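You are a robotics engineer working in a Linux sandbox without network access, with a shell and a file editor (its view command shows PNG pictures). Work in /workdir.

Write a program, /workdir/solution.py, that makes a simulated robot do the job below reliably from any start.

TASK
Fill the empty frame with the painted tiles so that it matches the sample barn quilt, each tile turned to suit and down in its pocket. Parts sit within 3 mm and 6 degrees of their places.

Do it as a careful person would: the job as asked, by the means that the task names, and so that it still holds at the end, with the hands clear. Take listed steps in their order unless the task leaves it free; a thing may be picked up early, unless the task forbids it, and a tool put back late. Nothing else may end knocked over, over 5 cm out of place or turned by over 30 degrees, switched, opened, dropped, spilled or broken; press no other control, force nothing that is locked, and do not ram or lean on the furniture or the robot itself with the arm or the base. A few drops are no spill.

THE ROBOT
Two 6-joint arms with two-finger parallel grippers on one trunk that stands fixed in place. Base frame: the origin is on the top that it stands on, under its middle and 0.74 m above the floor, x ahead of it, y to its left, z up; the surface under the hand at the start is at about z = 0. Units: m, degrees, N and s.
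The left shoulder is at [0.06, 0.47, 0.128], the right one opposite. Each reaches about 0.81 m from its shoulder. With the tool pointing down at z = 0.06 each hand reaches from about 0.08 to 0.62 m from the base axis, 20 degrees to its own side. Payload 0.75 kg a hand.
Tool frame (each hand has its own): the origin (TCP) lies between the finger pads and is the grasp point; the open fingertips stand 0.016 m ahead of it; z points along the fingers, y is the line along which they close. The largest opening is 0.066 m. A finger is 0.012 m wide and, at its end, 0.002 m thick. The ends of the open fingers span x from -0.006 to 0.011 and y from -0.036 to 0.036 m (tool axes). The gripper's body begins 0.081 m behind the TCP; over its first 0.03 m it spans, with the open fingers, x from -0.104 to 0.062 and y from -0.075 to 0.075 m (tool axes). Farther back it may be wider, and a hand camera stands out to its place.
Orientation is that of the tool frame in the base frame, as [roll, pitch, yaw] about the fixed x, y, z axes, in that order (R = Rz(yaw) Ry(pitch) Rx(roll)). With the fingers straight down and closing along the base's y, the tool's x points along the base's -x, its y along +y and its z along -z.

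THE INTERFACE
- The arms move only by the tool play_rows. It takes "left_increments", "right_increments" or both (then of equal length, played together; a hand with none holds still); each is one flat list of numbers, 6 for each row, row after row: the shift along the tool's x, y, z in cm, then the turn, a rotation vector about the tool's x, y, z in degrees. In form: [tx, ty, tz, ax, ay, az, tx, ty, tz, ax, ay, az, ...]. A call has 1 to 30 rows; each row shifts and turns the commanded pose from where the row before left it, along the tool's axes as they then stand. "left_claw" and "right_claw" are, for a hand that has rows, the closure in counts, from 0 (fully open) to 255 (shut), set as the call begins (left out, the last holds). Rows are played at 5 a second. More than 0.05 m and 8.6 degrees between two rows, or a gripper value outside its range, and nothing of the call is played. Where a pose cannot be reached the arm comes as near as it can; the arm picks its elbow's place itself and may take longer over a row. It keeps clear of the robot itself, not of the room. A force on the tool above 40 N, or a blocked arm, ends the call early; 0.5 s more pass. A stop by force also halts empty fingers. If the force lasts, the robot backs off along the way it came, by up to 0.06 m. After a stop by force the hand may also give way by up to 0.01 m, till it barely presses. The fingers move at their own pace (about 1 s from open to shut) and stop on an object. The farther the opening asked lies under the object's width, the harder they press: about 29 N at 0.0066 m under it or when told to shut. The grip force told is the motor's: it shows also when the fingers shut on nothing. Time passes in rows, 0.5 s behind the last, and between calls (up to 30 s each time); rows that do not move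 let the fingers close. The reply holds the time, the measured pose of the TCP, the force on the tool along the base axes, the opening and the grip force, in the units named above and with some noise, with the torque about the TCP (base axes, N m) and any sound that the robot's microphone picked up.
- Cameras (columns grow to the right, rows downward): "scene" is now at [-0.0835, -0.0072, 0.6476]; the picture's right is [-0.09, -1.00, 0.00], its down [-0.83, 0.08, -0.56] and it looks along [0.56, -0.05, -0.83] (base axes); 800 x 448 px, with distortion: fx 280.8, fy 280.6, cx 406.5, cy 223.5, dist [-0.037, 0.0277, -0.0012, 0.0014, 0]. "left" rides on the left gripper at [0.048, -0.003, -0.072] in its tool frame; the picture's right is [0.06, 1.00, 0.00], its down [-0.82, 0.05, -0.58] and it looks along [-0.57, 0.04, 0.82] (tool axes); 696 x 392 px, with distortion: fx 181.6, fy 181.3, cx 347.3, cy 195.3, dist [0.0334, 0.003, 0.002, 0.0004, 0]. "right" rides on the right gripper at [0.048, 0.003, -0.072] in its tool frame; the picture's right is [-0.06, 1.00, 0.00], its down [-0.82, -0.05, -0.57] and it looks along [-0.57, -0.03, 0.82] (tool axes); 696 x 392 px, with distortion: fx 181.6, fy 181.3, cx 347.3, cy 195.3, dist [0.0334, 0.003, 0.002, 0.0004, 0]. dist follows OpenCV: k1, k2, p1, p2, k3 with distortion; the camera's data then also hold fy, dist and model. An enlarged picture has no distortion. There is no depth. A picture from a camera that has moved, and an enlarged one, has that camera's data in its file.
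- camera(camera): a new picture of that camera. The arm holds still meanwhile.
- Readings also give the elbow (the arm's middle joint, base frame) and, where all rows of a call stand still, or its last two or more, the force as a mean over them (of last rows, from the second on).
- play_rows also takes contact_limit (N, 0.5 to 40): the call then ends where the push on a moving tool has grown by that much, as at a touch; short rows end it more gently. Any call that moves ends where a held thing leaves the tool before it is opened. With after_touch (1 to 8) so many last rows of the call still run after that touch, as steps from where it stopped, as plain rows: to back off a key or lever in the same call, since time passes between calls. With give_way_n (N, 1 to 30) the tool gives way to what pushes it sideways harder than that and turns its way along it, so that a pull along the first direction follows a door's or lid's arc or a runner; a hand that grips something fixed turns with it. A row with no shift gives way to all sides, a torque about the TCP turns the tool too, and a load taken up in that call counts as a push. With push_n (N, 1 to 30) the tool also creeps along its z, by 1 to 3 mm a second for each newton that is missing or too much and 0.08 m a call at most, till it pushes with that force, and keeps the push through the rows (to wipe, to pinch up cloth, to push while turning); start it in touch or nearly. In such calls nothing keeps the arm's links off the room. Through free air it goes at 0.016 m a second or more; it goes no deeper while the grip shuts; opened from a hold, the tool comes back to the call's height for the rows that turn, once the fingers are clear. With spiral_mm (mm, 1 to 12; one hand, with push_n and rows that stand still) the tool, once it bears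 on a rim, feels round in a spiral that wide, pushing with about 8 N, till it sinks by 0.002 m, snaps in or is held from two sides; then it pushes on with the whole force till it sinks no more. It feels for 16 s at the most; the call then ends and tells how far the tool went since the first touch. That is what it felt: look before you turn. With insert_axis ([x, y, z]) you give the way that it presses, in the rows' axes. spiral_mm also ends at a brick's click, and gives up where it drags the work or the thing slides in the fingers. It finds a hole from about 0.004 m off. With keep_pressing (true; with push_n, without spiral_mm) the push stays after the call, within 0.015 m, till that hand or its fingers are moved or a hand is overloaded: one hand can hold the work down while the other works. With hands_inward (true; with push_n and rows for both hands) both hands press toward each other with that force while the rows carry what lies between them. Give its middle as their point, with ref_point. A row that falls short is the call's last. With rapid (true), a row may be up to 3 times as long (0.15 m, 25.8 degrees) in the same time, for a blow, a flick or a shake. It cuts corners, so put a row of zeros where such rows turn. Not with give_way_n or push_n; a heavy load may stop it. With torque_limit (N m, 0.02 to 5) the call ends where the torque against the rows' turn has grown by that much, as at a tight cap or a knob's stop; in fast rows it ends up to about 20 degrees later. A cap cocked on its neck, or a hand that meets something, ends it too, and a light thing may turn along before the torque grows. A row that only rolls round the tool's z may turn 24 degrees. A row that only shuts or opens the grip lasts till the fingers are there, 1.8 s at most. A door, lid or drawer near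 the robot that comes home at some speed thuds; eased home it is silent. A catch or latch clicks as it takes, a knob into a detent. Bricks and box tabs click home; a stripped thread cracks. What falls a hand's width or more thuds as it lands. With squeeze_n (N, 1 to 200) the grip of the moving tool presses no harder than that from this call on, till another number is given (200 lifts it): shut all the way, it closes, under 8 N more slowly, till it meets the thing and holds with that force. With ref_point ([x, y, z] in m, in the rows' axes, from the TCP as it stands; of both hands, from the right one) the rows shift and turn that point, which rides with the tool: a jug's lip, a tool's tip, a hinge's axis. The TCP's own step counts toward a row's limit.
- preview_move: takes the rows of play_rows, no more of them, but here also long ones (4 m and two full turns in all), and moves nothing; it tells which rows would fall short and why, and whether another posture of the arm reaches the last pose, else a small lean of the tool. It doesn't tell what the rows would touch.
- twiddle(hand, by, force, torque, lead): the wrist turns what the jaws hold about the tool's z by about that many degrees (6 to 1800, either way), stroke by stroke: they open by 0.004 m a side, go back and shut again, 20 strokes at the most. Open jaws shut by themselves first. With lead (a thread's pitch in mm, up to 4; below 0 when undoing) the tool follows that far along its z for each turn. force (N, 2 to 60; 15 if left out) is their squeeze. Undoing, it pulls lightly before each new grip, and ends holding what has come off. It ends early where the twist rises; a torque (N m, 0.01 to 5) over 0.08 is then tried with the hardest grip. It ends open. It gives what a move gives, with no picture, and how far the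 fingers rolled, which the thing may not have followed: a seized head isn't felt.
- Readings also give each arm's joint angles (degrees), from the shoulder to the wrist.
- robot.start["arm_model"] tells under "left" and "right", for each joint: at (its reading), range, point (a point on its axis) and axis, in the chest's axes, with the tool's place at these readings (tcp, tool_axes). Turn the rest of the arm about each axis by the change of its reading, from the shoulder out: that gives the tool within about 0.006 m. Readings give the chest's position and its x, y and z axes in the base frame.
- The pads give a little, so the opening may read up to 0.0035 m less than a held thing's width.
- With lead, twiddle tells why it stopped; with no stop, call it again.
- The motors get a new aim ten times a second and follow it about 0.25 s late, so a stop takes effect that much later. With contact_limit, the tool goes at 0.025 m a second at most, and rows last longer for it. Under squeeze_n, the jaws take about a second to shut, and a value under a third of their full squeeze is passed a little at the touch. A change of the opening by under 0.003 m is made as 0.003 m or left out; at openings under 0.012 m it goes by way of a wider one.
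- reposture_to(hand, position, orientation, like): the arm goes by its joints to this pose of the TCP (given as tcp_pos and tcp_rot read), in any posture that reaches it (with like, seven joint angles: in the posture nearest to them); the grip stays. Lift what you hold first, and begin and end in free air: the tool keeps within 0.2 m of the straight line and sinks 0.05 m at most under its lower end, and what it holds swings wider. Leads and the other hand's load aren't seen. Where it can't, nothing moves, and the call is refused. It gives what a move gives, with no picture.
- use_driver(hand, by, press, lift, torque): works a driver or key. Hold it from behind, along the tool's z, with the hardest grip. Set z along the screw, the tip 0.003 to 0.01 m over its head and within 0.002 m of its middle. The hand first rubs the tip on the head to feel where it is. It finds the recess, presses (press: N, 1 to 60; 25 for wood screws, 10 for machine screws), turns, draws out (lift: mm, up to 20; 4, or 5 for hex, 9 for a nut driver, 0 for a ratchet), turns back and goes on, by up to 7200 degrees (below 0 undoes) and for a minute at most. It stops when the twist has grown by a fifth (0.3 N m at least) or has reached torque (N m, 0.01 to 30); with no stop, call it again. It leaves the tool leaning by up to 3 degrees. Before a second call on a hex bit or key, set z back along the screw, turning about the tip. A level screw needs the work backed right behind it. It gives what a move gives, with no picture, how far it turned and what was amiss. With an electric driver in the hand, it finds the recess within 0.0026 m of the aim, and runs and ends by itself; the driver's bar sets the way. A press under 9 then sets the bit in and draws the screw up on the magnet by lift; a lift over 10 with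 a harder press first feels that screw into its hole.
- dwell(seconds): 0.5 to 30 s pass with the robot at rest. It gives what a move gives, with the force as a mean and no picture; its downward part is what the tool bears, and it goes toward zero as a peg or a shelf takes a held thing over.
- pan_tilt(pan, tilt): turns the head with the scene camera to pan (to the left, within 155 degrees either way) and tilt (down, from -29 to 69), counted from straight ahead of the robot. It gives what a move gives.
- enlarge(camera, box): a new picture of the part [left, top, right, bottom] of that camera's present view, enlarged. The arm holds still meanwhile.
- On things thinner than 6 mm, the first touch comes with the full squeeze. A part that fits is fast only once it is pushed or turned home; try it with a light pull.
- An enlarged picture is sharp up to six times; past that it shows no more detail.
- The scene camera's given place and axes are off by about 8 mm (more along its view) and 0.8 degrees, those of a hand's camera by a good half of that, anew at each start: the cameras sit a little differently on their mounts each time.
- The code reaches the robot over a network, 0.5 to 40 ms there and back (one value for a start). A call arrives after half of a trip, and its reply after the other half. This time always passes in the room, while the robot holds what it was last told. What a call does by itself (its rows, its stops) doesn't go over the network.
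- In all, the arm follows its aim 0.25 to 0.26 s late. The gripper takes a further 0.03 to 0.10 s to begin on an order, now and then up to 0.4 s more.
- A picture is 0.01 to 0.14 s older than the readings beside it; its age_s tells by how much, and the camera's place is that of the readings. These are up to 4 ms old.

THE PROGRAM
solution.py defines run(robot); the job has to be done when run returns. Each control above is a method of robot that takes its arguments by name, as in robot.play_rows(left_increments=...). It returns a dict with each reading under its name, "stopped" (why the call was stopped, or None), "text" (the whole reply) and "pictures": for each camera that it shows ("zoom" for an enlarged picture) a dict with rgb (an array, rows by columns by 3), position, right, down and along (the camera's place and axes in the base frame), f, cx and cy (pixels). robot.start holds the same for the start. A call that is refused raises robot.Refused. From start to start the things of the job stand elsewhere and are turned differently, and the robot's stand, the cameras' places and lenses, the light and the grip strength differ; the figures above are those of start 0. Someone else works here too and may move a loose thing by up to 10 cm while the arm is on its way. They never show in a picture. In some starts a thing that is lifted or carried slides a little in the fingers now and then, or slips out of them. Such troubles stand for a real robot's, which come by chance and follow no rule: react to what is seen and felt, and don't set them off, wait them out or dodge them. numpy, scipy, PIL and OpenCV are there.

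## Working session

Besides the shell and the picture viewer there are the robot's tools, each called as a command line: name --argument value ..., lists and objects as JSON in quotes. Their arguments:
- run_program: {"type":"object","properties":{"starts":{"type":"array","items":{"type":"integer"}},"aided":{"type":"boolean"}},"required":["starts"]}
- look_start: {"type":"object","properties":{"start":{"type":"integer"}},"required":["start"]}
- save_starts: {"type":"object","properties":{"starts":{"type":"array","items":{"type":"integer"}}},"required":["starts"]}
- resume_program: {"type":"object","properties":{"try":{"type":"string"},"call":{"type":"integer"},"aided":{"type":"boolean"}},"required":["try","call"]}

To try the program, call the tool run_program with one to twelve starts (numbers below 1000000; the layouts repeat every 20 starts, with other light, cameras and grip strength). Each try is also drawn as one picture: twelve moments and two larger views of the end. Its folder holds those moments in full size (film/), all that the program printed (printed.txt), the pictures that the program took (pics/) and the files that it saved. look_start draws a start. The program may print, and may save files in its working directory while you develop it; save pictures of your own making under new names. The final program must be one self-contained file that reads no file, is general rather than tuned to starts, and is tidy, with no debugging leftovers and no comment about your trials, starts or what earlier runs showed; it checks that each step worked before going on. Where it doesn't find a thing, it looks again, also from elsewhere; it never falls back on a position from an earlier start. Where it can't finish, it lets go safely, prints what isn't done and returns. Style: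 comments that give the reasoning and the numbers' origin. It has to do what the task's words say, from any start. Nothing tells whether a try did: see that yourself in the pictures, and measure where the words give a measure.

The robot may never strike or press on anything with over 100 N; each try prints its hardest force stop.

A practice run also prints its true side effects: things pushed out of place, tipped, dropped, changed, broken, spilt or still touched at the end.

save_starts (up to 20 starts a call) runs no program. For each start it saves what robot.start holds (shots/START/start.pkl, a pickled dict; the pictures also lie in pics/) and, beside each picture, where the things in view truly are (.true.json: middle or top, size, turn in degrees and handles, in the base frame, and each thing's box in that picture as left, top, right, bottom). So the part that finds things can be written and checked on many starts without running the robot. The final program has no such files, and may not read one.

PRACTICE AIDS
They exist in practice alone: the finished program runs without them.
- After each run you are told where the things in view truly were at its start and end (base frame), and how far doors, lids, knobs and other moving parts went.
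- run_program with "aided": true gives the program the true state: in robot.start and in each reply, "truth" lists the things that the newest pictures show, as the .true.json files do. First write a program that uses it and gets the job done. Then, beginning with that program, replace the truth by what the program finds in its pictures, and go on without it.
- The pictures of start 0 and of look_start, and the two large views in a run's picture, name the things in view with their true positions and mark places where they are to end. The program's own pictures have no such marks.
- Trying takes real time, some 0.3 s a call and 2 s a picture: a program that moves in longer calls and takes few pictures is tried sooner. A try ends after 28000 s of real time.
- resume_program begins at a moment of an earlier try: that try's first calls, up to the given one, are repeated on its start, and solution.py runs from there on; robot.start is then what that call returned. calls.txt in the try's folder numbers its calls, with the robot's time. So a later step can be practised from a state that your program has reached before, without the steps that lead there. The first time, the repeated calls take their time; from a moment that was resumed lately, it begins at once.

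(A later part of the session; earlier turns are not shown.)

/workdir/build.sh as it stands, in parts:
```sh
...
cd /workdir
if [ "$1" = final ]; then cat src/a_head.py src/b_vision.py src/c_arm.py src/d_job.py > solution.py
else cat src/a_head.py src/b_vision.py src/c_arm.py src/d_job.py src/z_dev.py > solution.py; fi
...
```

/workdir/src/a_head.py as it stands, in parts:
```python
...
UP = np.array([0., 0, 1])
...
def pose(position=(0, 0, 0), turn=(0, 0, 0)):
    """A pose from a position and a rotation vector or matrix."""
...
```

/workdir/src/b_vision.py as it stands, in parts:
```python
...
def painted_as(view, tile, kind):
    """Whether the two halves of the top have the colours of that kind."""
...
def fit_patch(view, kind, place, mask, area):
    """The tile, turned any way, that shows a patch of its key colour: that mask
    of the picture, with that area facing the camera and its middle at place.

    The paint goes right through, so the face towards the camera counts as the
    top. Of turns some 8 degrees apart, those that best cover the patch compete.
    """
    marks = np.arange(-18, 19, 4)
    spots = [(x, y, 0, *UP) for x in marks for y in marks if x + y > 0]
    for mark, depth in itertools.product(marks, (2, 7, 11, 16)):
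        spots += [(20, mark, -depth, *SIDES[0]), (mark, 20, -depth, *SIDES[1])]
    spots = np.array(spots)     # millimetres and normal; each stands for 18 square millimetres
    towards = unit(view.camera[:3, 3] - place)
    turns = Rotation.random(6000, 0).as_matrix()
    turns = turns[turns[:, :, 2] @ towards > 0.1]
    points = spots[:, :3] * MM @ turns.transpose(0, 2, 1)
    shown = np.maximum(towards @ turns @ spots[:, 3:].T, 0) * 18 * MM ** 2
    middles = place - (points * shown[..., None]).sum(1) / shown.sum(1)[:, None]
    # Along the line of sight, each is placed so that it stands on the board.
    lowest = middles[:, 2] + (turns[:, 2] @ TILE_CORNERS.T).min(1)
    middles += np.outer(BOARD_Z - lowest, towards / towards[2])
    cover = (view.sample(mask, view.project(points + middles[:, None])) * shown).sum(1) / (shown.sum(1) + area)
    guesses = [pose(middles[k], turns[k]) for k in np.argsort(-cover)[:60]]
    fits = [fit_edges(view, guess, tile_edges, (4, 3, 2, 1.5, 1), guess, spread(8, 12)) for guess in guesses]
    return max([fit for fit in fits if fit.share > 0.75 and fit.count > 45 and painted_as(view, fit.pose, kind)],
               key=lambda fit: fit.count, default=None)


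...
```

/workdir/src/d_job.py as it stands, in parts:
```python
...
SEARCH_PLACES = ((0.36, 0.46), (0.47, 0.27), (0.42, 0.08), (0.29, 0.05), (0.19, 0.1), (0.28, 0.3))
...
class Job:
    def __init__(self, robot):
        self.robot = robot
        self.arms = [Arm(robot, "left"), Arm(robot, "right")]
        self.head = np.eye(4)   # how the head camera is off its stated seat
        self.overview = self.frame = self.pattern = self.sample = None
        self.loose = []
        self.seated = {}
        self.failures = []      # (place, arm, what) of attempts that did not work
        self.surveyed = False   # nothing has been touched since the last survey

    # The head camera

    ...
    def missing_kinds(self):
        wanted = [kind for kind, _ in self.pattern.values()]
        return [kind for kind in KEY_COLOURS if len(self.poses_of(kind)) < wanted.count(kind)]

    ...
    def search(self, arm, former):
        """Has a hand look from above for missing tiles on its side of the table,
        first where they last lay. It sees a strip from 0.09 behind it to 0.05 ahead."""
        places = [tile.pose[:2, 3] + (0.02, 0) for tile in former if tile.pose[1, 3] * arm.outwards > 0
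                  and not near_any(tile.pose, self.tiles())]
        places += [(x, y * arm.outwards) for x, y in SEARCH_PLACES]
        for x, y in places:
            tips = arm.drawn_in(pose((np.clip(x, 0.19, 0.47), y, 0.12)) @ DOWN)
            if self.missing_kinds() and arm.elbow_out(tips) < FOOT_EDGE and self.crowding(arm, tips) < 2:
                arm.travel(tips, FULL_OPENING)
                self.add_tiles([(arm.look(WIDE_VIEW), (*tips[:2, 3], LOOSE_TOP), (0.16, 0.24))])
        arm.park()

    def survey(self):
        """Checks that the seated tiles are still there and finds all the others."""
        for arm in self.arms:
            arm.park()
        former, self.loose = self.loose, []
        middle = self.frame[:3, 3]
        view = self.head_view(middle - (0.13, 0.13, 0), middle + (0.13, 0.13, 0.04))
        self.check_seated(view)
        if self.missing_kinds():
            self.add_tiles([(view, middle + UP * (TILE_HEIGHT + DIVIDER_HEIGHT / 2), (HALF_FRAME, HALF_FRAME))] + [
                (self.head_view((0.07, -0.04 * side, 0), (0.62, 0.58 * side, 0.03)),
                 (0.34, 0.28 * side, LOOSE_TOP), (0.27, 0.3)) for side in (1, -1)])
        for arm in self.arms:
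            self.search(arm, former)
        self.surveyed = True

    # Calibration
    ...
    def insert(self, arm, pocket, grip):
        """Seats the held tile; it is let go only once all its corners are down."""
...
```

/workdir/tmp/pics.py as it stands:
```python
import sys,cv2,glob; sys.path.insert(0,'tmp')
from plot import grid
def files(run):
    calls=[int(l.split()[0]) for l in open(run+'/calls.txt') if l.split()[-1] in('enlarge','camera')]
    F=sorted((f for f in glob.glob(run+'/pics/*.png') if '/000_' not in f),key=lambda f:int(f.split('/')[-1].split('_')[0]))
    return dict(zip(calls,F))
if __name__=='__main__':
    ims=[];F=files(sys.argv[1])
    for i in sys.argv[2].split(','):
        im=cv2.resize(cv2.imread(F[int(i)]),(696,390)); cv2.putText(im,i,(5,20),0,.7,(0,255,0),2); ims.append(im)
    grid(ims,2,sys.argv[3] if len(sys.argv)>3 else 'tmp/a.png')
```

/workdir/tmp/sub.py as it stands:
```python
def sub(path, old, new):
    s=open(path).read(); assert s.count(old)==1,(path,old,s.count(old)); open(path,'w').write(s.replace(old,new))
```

View /workdir/tmp/a.png

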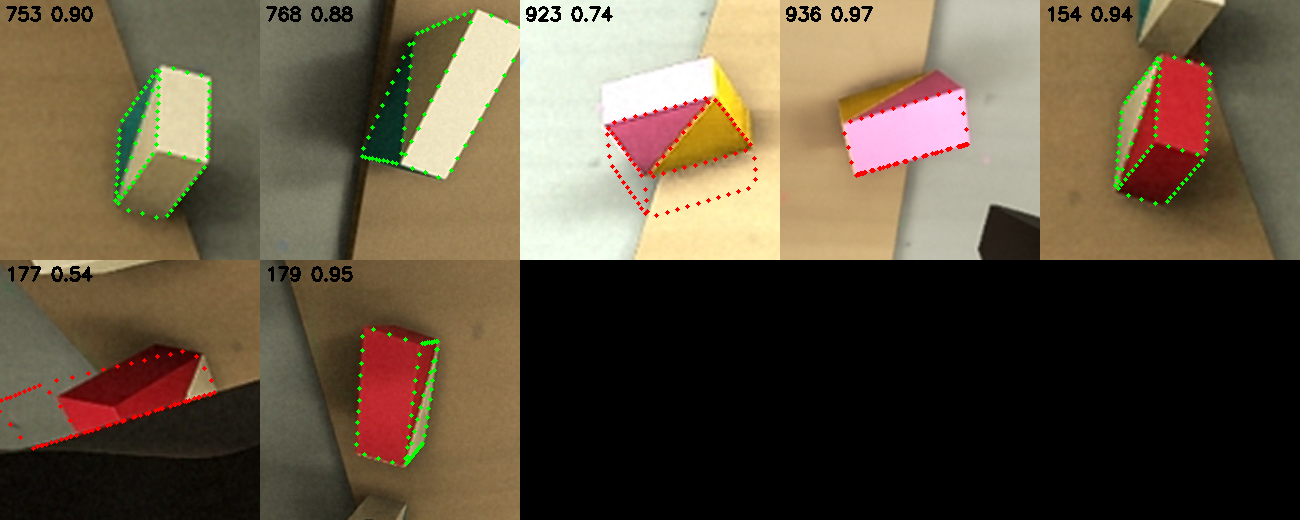

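```bash
cd /workdir && python - <<'E'
import sys,re; sys.path.insert(0,'tmp')
from sub import sub
sub('src/b_vision.py','''    return max([fit for fit in fits if fit.share > 0.75 and fit.count > 45 and painted_as(view, fit.pose, kind)],
               key=lambda fit: fit.count, default=None)
''','''    good = [fit for fit in fits if fit.share > 0.75 and fit.count > 45
            and fit.pose[:3, 2] @ towards > 0.1 and painted_as(view, fit.pose, kind)]
    return max(good, key=lambda fit: fit.count, default=None)
''')
sub('src/d_job.py','''        places += [(x, y * arm.outwards) for x, y in SEARCH_PLACES]
''','''        # After each search in vain the places shift, in a direction that turns by the golden angle.
        shift = 0.05 * min(self.vain_searches, 1) * pose(turn=UP * 2.4 * self.vain_searches)[:2, 0]
        places += [(x, y * arm.outwards) + shift for x, y in SEARCH_PLACES]
''')
sub('src/d_job.py','''            self.search(arm, former)
''','''            self.search(arm, former)
        self.vain_searches = self.vain_searches + 1 if self.missing_kinds() else 0
''')
sub('src/d_job.py','''        self.surveyed = False   # nothing has been touched since the last survey
''','''        self.surveyed = False   # nothing has been touched since the last survey
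        self.vain_searches = 0
''')
E
./build.sh; grep -h -B6 -A3 "not where it was" runs/016_start6[137]/trace.txt | grep -v "move\|claw" | cut -c1-150
```

```text
147     tile 1.0 50 [ 0.2 -0.2 -0.4 -0.6 -0.   0.1] z 33.0
147 CONFIRM True
150     tile 0.0 0 [0. 0. 0. 0. 0. 0.] z 23.2
150 PRINT Looking again: the teal tile is not where it was
154     headtile 0.98 56 [ 3.2 -0.8 -0.  -0.6  1.5 -0.4] z 33.0
154     headtile 0.94 51 [ 2.9 -1.3  0.   0.2  1.6  0. ] z 33.0
--
608 CONFIRM True
611     tile 0.34 25 [  0.1  -3.4   4.7 -19.8 -27.8  -1.2] z 28.4
611     tile 0.0 0 [0. 0. 0. 0. 0. 0.] z 23.7
611     tile 0.0 0 [0. 0. 0. 0. 0. 0.] z 23.7
611 PRINT Looking again: the blue tile is not where it was
615     headtile 0.94 50 [ 0.9 -3.5 -0.2 -0.5  1.5 -0.1] z 32.8
615     headtile 0.98 44 [ 0.9 -4.1 -0.1 -0.1  1.6 -0.2] z 32.9
--
615     headtile 0.98 53 [ 2.6 -4.8  0.   0.1  1.2  0.2] z 33.0
617 survey 14 2 r512,-384,21/17 b253,-292,23/22
619     tile 0.28 23 [  4.2   1.4   2.8 -23.5 -14.1  -5.4] z 26.2
619     tile 0.39 32 [  5.4 -15.4  32.  -25.4  -1.3  -4.5] z 55.4
619     tile 0.0 0 [0. 0. 0. 0. 0. 0.] z 23.4
619 PRINT Looking again: the blue tile is not where it was
623     headtile 0.94 50 [ 0.9 -3.5 -0.2 -0.5  1.5 -0. ] z 32.8
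623     headtile 0.98 44 [ 0.8 -4.1 -0.1 -0.1  1.7 -0.2] z 32.9
--
425     tile 0.98 53 [-0.5 -0.3  0.4  0.4  0.6  0.1] z 33.3
425 CONFIRM True
429     tile 0.0 0 [0. 0. 0. 0. 0. 0.] z 28.1
429 PRINT Looking again: the pink tile is not where it was
434     headtile 0.96 50 [ 0.2  0.7 -0.2 -1.2  0.4  0.3] z 32.8
434     headtile 0.94 49 [ 1.4  0.5 -0.1 -1.1  0.   0.4] z 32.9
--
434     headtile 0.96 54 [ 2.4  0.5 -0.1 -0.5 -0.2  0.2] z 32.9
434     headtile 0.9 47 [ 0.5  0.4 -0.2 -0.   0.4  1.1] z 32.8
434     headtile 0.98 52 [ 0.7  0.5 -0.1 -0.8  0.5  0.2] z 32.9
436 survey 10 6 r416,318,18/18 t262,154,21/2 b164,156,23/9 t191,-315,25/2 r503,-368,26/14 p435,183,28/89
439     tile 0.0 0 [0. 0. 0. 0. 0. 0.] z 28.4
439 PRINT Looking again: the pink tile is not where it was
444     headtile 0.96 50 [ 0.2  0.7 -0.2 -1.2  0.4  0.3] z 32.8
444     headtile 0.94 49 [ 1.4  0.5 -0.1 -1.1  0.   0.4] z 32.9
--
568 CONFIRM True
571     tile 0.0 0 [0. 0. 0. 0. 0. 0.] z 26.1
571     tile 0.0 0 [0. 0. 0. 0. 0. 0.] z 26.1
571     tile 0.0 0 [0. 0. 0. 0. 0. 0.] z 26.1
571 PRINT Looking again: the red tile is not where it was
575     headtile 0.94 49 [-0.   2.  -0.3 -1.5  0.3  0.6] z 32.7
575     headtile 0.94 49 [ 1.2  2.2 -0.2 -0.6  0.1  0.7] z 32.8
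--
568 survey 6 8 b415,296,22/2 t475,-24,26/1 r195,-376,22/2 r448,-439,24/1 t289,4,30/1 p134,2,20/4 p330,-41,35/1 p330,-85,34/1
571     tile 0.0 0 [0. 0. 0. 0. 0. 0.] z 29.7
571 PRINT Looking again: the teal tile is not where it was
576     headtile 0.96 50 [-0.2  1.5  0.  -0.2 -0.3  0.2] z 33.0
576     headtile 0.98 52 [ 0.1  1.9 -0.2  0.5 -0.   0.2] z 32.8
```

```bash
cd /workdir && python tmp/pics.py runs/016_start61 611,619 tmp/m0.png && python tmp/pics.py runs/016_start63 429,571 tmp/m1.png && python tmp/pics.py runs/016_start67 571,$(awk '$1>=519 && $1<=545' runs/016_start67/calls.txt | grep enlarge | awk '{print $1}' | tail -1) tmp/m2.png && python -c "
import cv2,numpy as np
cv2.imwrite('tmp/b.png',np.vstack([cv2.imread('tmp/m%d.png'%i) for i in range(3)]))"; grep "survey\|PICK" runs/016_start61/trace.txt | tail -7 | cut -c1-120;  grep "survey\|PICK\|PRINT" runs/016_start63/trace.txt | tail -16 | cut -c1-120
```

```text
592 PICK left teal [457. 234.  27.] tilt 2 0 0 t 1264.9
617 survey 14 2 r512,-384,21/17 b253,-292,23/22
625 survey 14 2 r512,-385,20/17 b253,-292,23/22
630 PICK right blue [ 260. -301.   26.] tilt 90 1 60 t 1352.3
645 PICK left blue [158.   2.  17.] tilt 1 0 0 t 1392.9
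666 PICK right red [ 508. -388.   22.] tilt 19 0 0 t 1433.0
686 survey 16 0 
446 survey 10 6 r418,319,16/18 t262,154,21/2 b167,158,17/13 t191,-315,25/2 r502,-366,28/14 p436,184,27/89
449 PICK left pink [437. 184.  28.] tilt 90 3 60 t 976.9
464 PICK right pink [138.   2.  17.] tilt 0 0 0 t 1014.8
480 PICK right teal [ 184. -313.   26.] tilt 0 3 10 t 1043.8
498 PICK left red [417. 322.  23.] tilt 16 3 0 t 1078.1
506 PRINT Looking again: injected drop
513 survey 12 4 r371,212,17/2 t263,154,21/2 b165,157,22/10 r503,-367,26/14
515 PICK left red [368. 212.  26.] tilt 0 0 0 t 1111.3
531 PICK left teal [262. 153.  27.] tilt 1 0 0 t 1140.0
551 PICK left blue [164. 157.  24.] tilt 15 0 -10 t 1177.4
571 PRINT Looking again: the red tile is not where it was
577 survey 15 1 r503,-366,26/11
581 PICK right red [ 488. -363.   27.] tilt 90 1 60 t 1248.6
595 PICK right red [138.  -1.  18.] tilt 1 1 0 t 1278.0
615 survey 16 0 
617 PRINT The quilt is complete.
```

View /workdir/tmp/b.png

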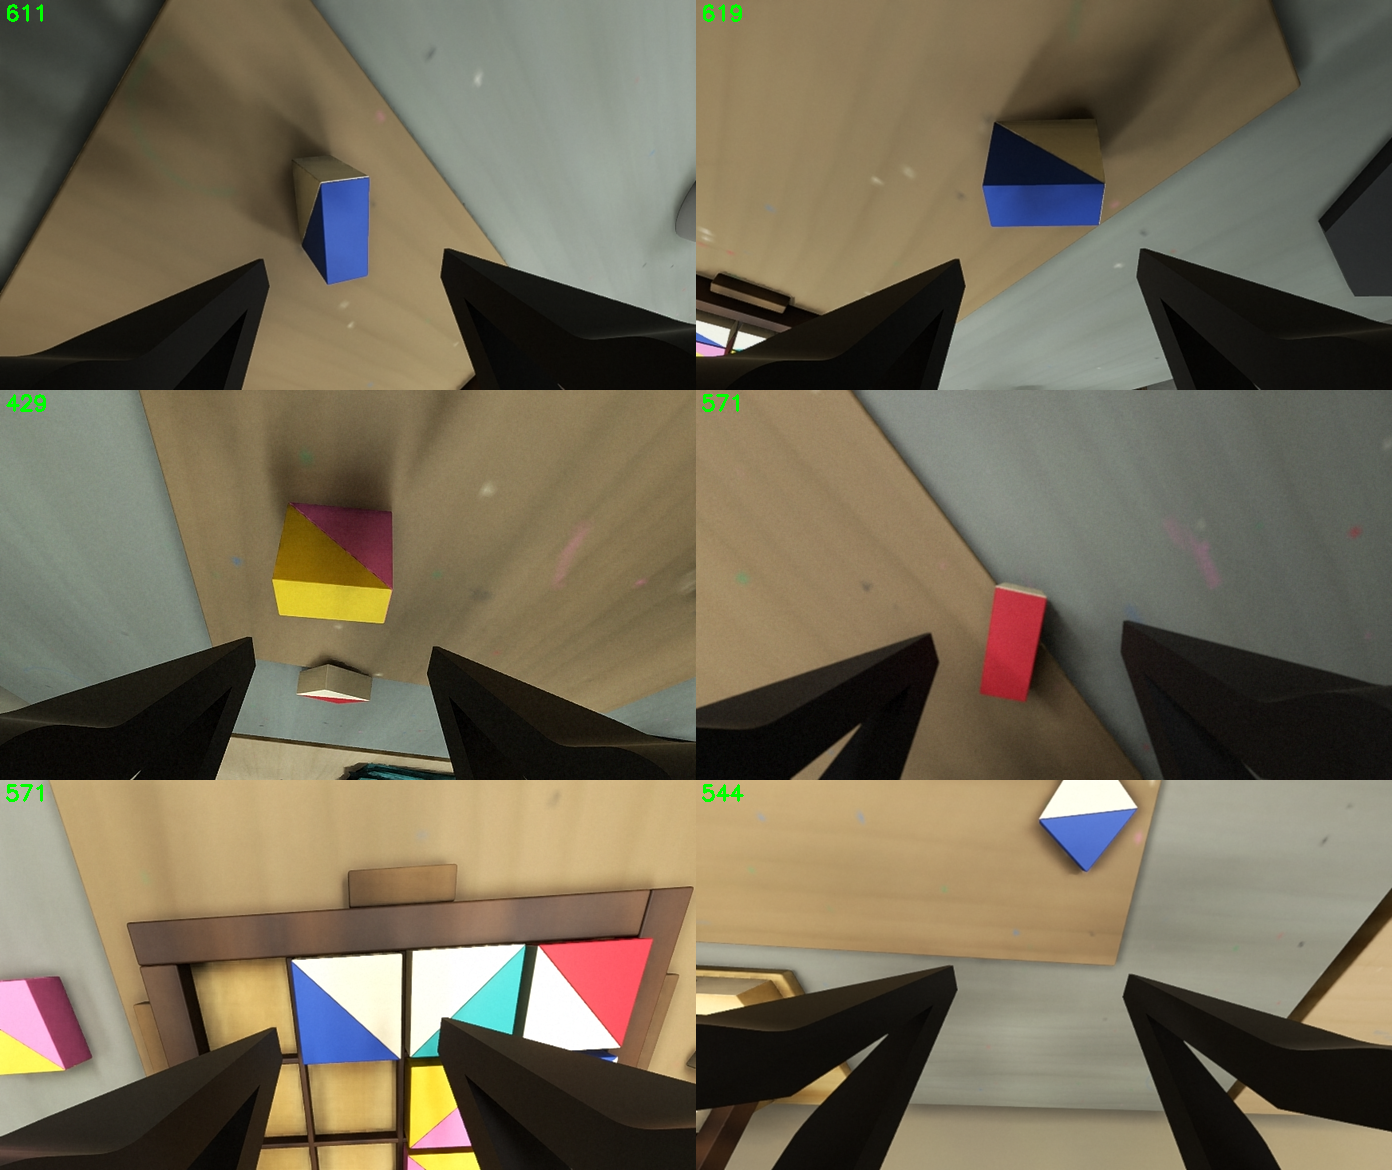

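```bash
cd /workdir; ls; wc -l src/*.py; cat build.sh; cat src/z_dev.py
```

```text
build.sh
pics
runs
shots
solution.py
src
src_011
src_012
src_014
src_015
start0
tmp
  119 src/a_head.py
  525 src/b_vision.py
  386 src/c_arm.py
  640 src/d_job.py
  101 src/z_dev.py
 1771 total
#!/bin/sh
cd /workdir
if [ "$1" = final ]; then cat src/a_head.py src/b_vision.py src/c_arm.py src/d_job.py > solution.py
else cat src/a_head.py src/b_vision.py src/c_arm.py src/d_job.py src/z_dev.py > solution.py; fi
python -c "import ast;ast.parse(open('solution.py').read())"


# ---- development hooks (never part of the final program)
import pickle, time, traceback
_LOG = []; _OUT = []; _N = [0]; _FAULT = {}
np.set_printoptions(precision=2, suppress=True, linewidth=220)
def _say(*a):
    _OUT.append('%d ' % _N[0] + ' '.join(str(x) for x in a))
class _Rec:
    def __init__(s, robot):
        s._r = robot; s.start = robot.start; s.Refused = robot.Refused
    def __getattr__(s, name):
        def call(**kw):
            r = getattr(s._r, name)(**kw); _N[0] += 1
            q = dict(r); q['pictures'] = {k: {a: b for a, b in p.items() if a != 'rgb'} for k, p in r['pictures'].items()}
            _LOG.append((name, kw, q))
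            if r.get('stopped'): _say('STOPPED', r['stopped'])
            return r
        return call
def _d(v): return np.r_[v[:3] / MM, v[3:] / DEG].round(1)
def _wd(a, b): return _d(twist(a, b))
def _hook(owner, name, after=None, before=None):
    f = owner[name] if isinstance(owner, dict) else getattr(owner, name)
    def g(*a, **k):
        if before: before(*a, **k)
        r = f(*a, **k)
        if after: after(r, *a, **k)
        return r
    owner.__setitem__(name, g) if isinstance(owner, dict) else setattr(owner, name, g)
def _moved(r, s, *legs, **k):
    if _C.get('on'): return _say('  slide', len(legs), _corners(s), 'err', _wd(legs[-1][0], s.tips())[:3], 'el', round(s.joints[2] / DEG), 'F', _LOG[-1][2].get(s.side + '_contact_force'))
    t = legs[-1][0]
    _say('  move', s.side[0], (t[:3, 3] / MM).round(0), 'err', _wd(t, s.tips()), 'el', round(s.joints[2] / DEG), 'F', _LOG[-1][2].get(s.side + '_contact_force'), 'gap', round(s.gap / MM, 1), 'fine' if k.get('fine') else '', len(legs))
_hook(Arm, 'move', _moved)
_hook(Arm, 'set_opening', lambda r, s, o: _say('  claw', round(o / MM), round(s.gap / MM, 1), _LOG[-1][2][s.side + '_finger_force'], (s.tips()[:3, 3] / MM).round(1)))
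_hook(Arm, 'find_fingers', lambda r, s: _say('fingers', r, s.mount[:3, 3] / MM))
_hook(Arm, 'learn_errors', before=lambda s, fit, frame: _say('  frame', s.side[0], round(fit.share, 2), fit.count, _d(difference(frame, fit.pose))))
_hook(Job, 'calibrate', lambda r, s, a: _say('cal', _d(a.errors[:6]), a.errors[6:10] / DEG, _d(a.errors[10:16]), a.errors[16:] / DEG))
_hook(Job, 'free_hands', before=lambda s: _C.clear())
_hook(Job, 'survey', lambda r, s: _say('survey', len(s.seated), len(s.loose), ' '.join('%s%d,%d,%d/%d' % (t.kind[0], *(t.pose[:3, 3] / MM).round(), round(tilt_of(t.pose) / DEG)) for t in s.loose)))
_hook(Job, 'pick', before=lambda s, a, t, g: _say('PICK', a.side, t.kind, (t.pose[:3, 3] / MM).round(), 'tilt', round(tilt_of(t.pose) / DEG), g[0], round(g[1] / DEG), 't', [r for r in _LOG if 'time_s' in r[2]][-1][2]['time_s']))
_hook(Job, 'insert', before=lambda s, a, p, g: _say('INSERT', p, a.side, 'lean', round(g[1] / DEG), 'yaw', round(yaw_of(s.seat(p) @ inverse(a.held) @ DOWN) / DEG)))
_hook(Job, 'set_down', before=lambda s, a: _say('SETDOWN'))
_C = {}
def _corners(a):
    p, f = _C['p'], _C['f']
    low = np.where(at_rim(p), np.sign(pocket_middle(p)[:2]), (-1, a.outwards))
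    c = apply(inverse(f), foot_corners(a.tips() @ a.held)) - pocket_middle(p); c[:, :2] *= low
    c = c[[np.argmax(c[:, 0] * u + c[:, 1] * v) for u, v in ((1, 1), (-1, 1), (1, -1), (-1, -1))]] / MM
    return 'gap %s far %s z %s yaw %.1f' % ((20.5 - c[0, :2]).round(1), (20.5 + c[3, :2]).round(1), c[:, 2].round(1), wrapped(yaw_of(inverse(f) @ a.tips() @ a.held) - _C['y']) / DEG)
_hook(Job, 'slide_in', before=lambda s, a, p, f, k: (_C.update(p=p, f=f, y=s.pattern[p][1], on=1), _say('TRY', p, a.side, 'close', 'x' if abs(a.tips()[0, 1]) > .7 else 'y', 'el', round(a.joints[2] / DEG), 'tilt', round(tilt_of(a.tips() @ DOWN) / DEG), k)))
_hook(Job, 'confirm', lambda r, s, a, t, p: _say('CONFIRM', r))
_hook(Job, 'inspect', before=lambda s, t, p: _say('INSPECT', p))
_H = [None]
_hook(Job, 'measure_held', lambda r, s, a, v: _say('  held', (a.held[:3, 3] / MM).round(1), 'change', _wd(_H[0], a.held), 'RESULT ' + _corners(a) if _C.pop('on', 0) else ''), lambda s, a, v: _H.__setitem__(0, a.held))
_hook(globals(), 'fit_tile', lambda r, v, g, *a, **k: (v.camera[2, 3] < .4 or a[1][2] < .002) and _say('    tile' if v.camera[2, 3] < .4 else '    headtile', round(r.share, 2), r.count, _wd(g, r.pose), 'z', round(r.pose[2, 3] / MM, 1)))
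_DROPS = {7, 12, 16}
_UPEND = {2, 5, 9}
_play = Arm.play
def _arm_fault(s, a, p, g):
    _FAULT['n'] = _FAULT.get('n', 0) + 1
    _FAULT['on'] = _FAULT['n'] in _DROPS
_hook(Job, 'insert', before=_arm_fault)
def _faulty(s, aims, opening=None):
    if not _FAULT.pop('on', 0): return _play(s, aims, opening)
    rng = np.random.default_rng(int(abs(s.home_tcp[0, 3]) * 1e4) + _FAULT['n'])
    k = int(rng.uniform(0.3, 0.9) * len(aims))
    _play(s, aims[:k]); _play(s, aims[k:k + 2], 0.05); _say('DROP', (s.tips()[:3, 3] / MM).round(), k, len(aims))
    s.set_opening(0); s.set_opening(0)
    raise Trouble('injected drop')
Arm.play = _faulty
_carry = Job.carry
def _upend(s, tile, pocket):
    _FAULT['c'] = _FAULT.get('c', 0) + 1
    _FAULT['due'] = _FAULT.get('due', 0) + (_FAULT['c'] in _UPEND)
    if _FAULT['due'] and tilt_of(tile.pose) < 6 * DEG and pocket and abs(tile.pose[1, 3] - s.frame[1, 3]) > 0.15:
        def stood(grip):
            t = tile.pose @ grip_pose(*grip); u = t @ pose(turn=(0, -73 * DEG, 0))
            return shifted(u, UP * (BOARD_Z + 2 * MM - apply(u @ inverse(grip_pose(*grip)), TILE_CORNERS)[:, 2].min()))
        ways = [(c + a.strain(stood(g)) + a.strain(at_travel_height(stood(g))) + s.crowding(a, stood(g)) / 5, a, g) for a in s.arms for g, c in s.pick_costs(a, tile).items() if abs(g[1] - 30 * DEG) < 0.01]
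        c, a, g = min(ways + [(np.inf, 0, 0)], key=lambda w: w[0])
        if c < 10:
            _FAULT['due'] -= 1
            s.take_turn(a); a.travel(at_travel_height(over(tile, g, 24 * MM)), s.finger_room(tile, g[0])); s.refind(a, tile, True)
            s.pick(a, tile, g); u = stood(g)
            a.travel(shifted(u, UP * 0.012)); a.move((u, 3 * MM), fine=True); s.let_go(a, 0.056)
            _say('UPENDED', tile.kind, (u[:3, 3] / MM).round())
            raise Trouble('injected upending')
    return _carry(s, tile, pocket)
Job.carry = _upend
_print = print
def print(*a): _say('PRINT', *a); _print(_N[0], *a)
_run = run
def run(robot):
    t0 = time.time(); c0 = time.process_time()
    try: _run(_Rec(robot))
    except Exception: _say(traceback.format_exc()); _print(traceback.format_exc()[-600:])
    finally:
        _print('calls', _N[0], 'real', round(time.time() - t0), 'cpu', round(time.process_time() - c0), *['%s %d' % (k, sum(k in l for l in _OUT)) for k in ('INSERT', 'TRY', 'SETDOWN', 'INSPECT', 'survey')])
        if type(robot).__name__ != 'Replay':
            pickle.dump((robot.start, _LOG), open('log.pkl', 'wb')); open('trace.txt', 'w').write('\n'.join(_OUT) + '\n')
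```

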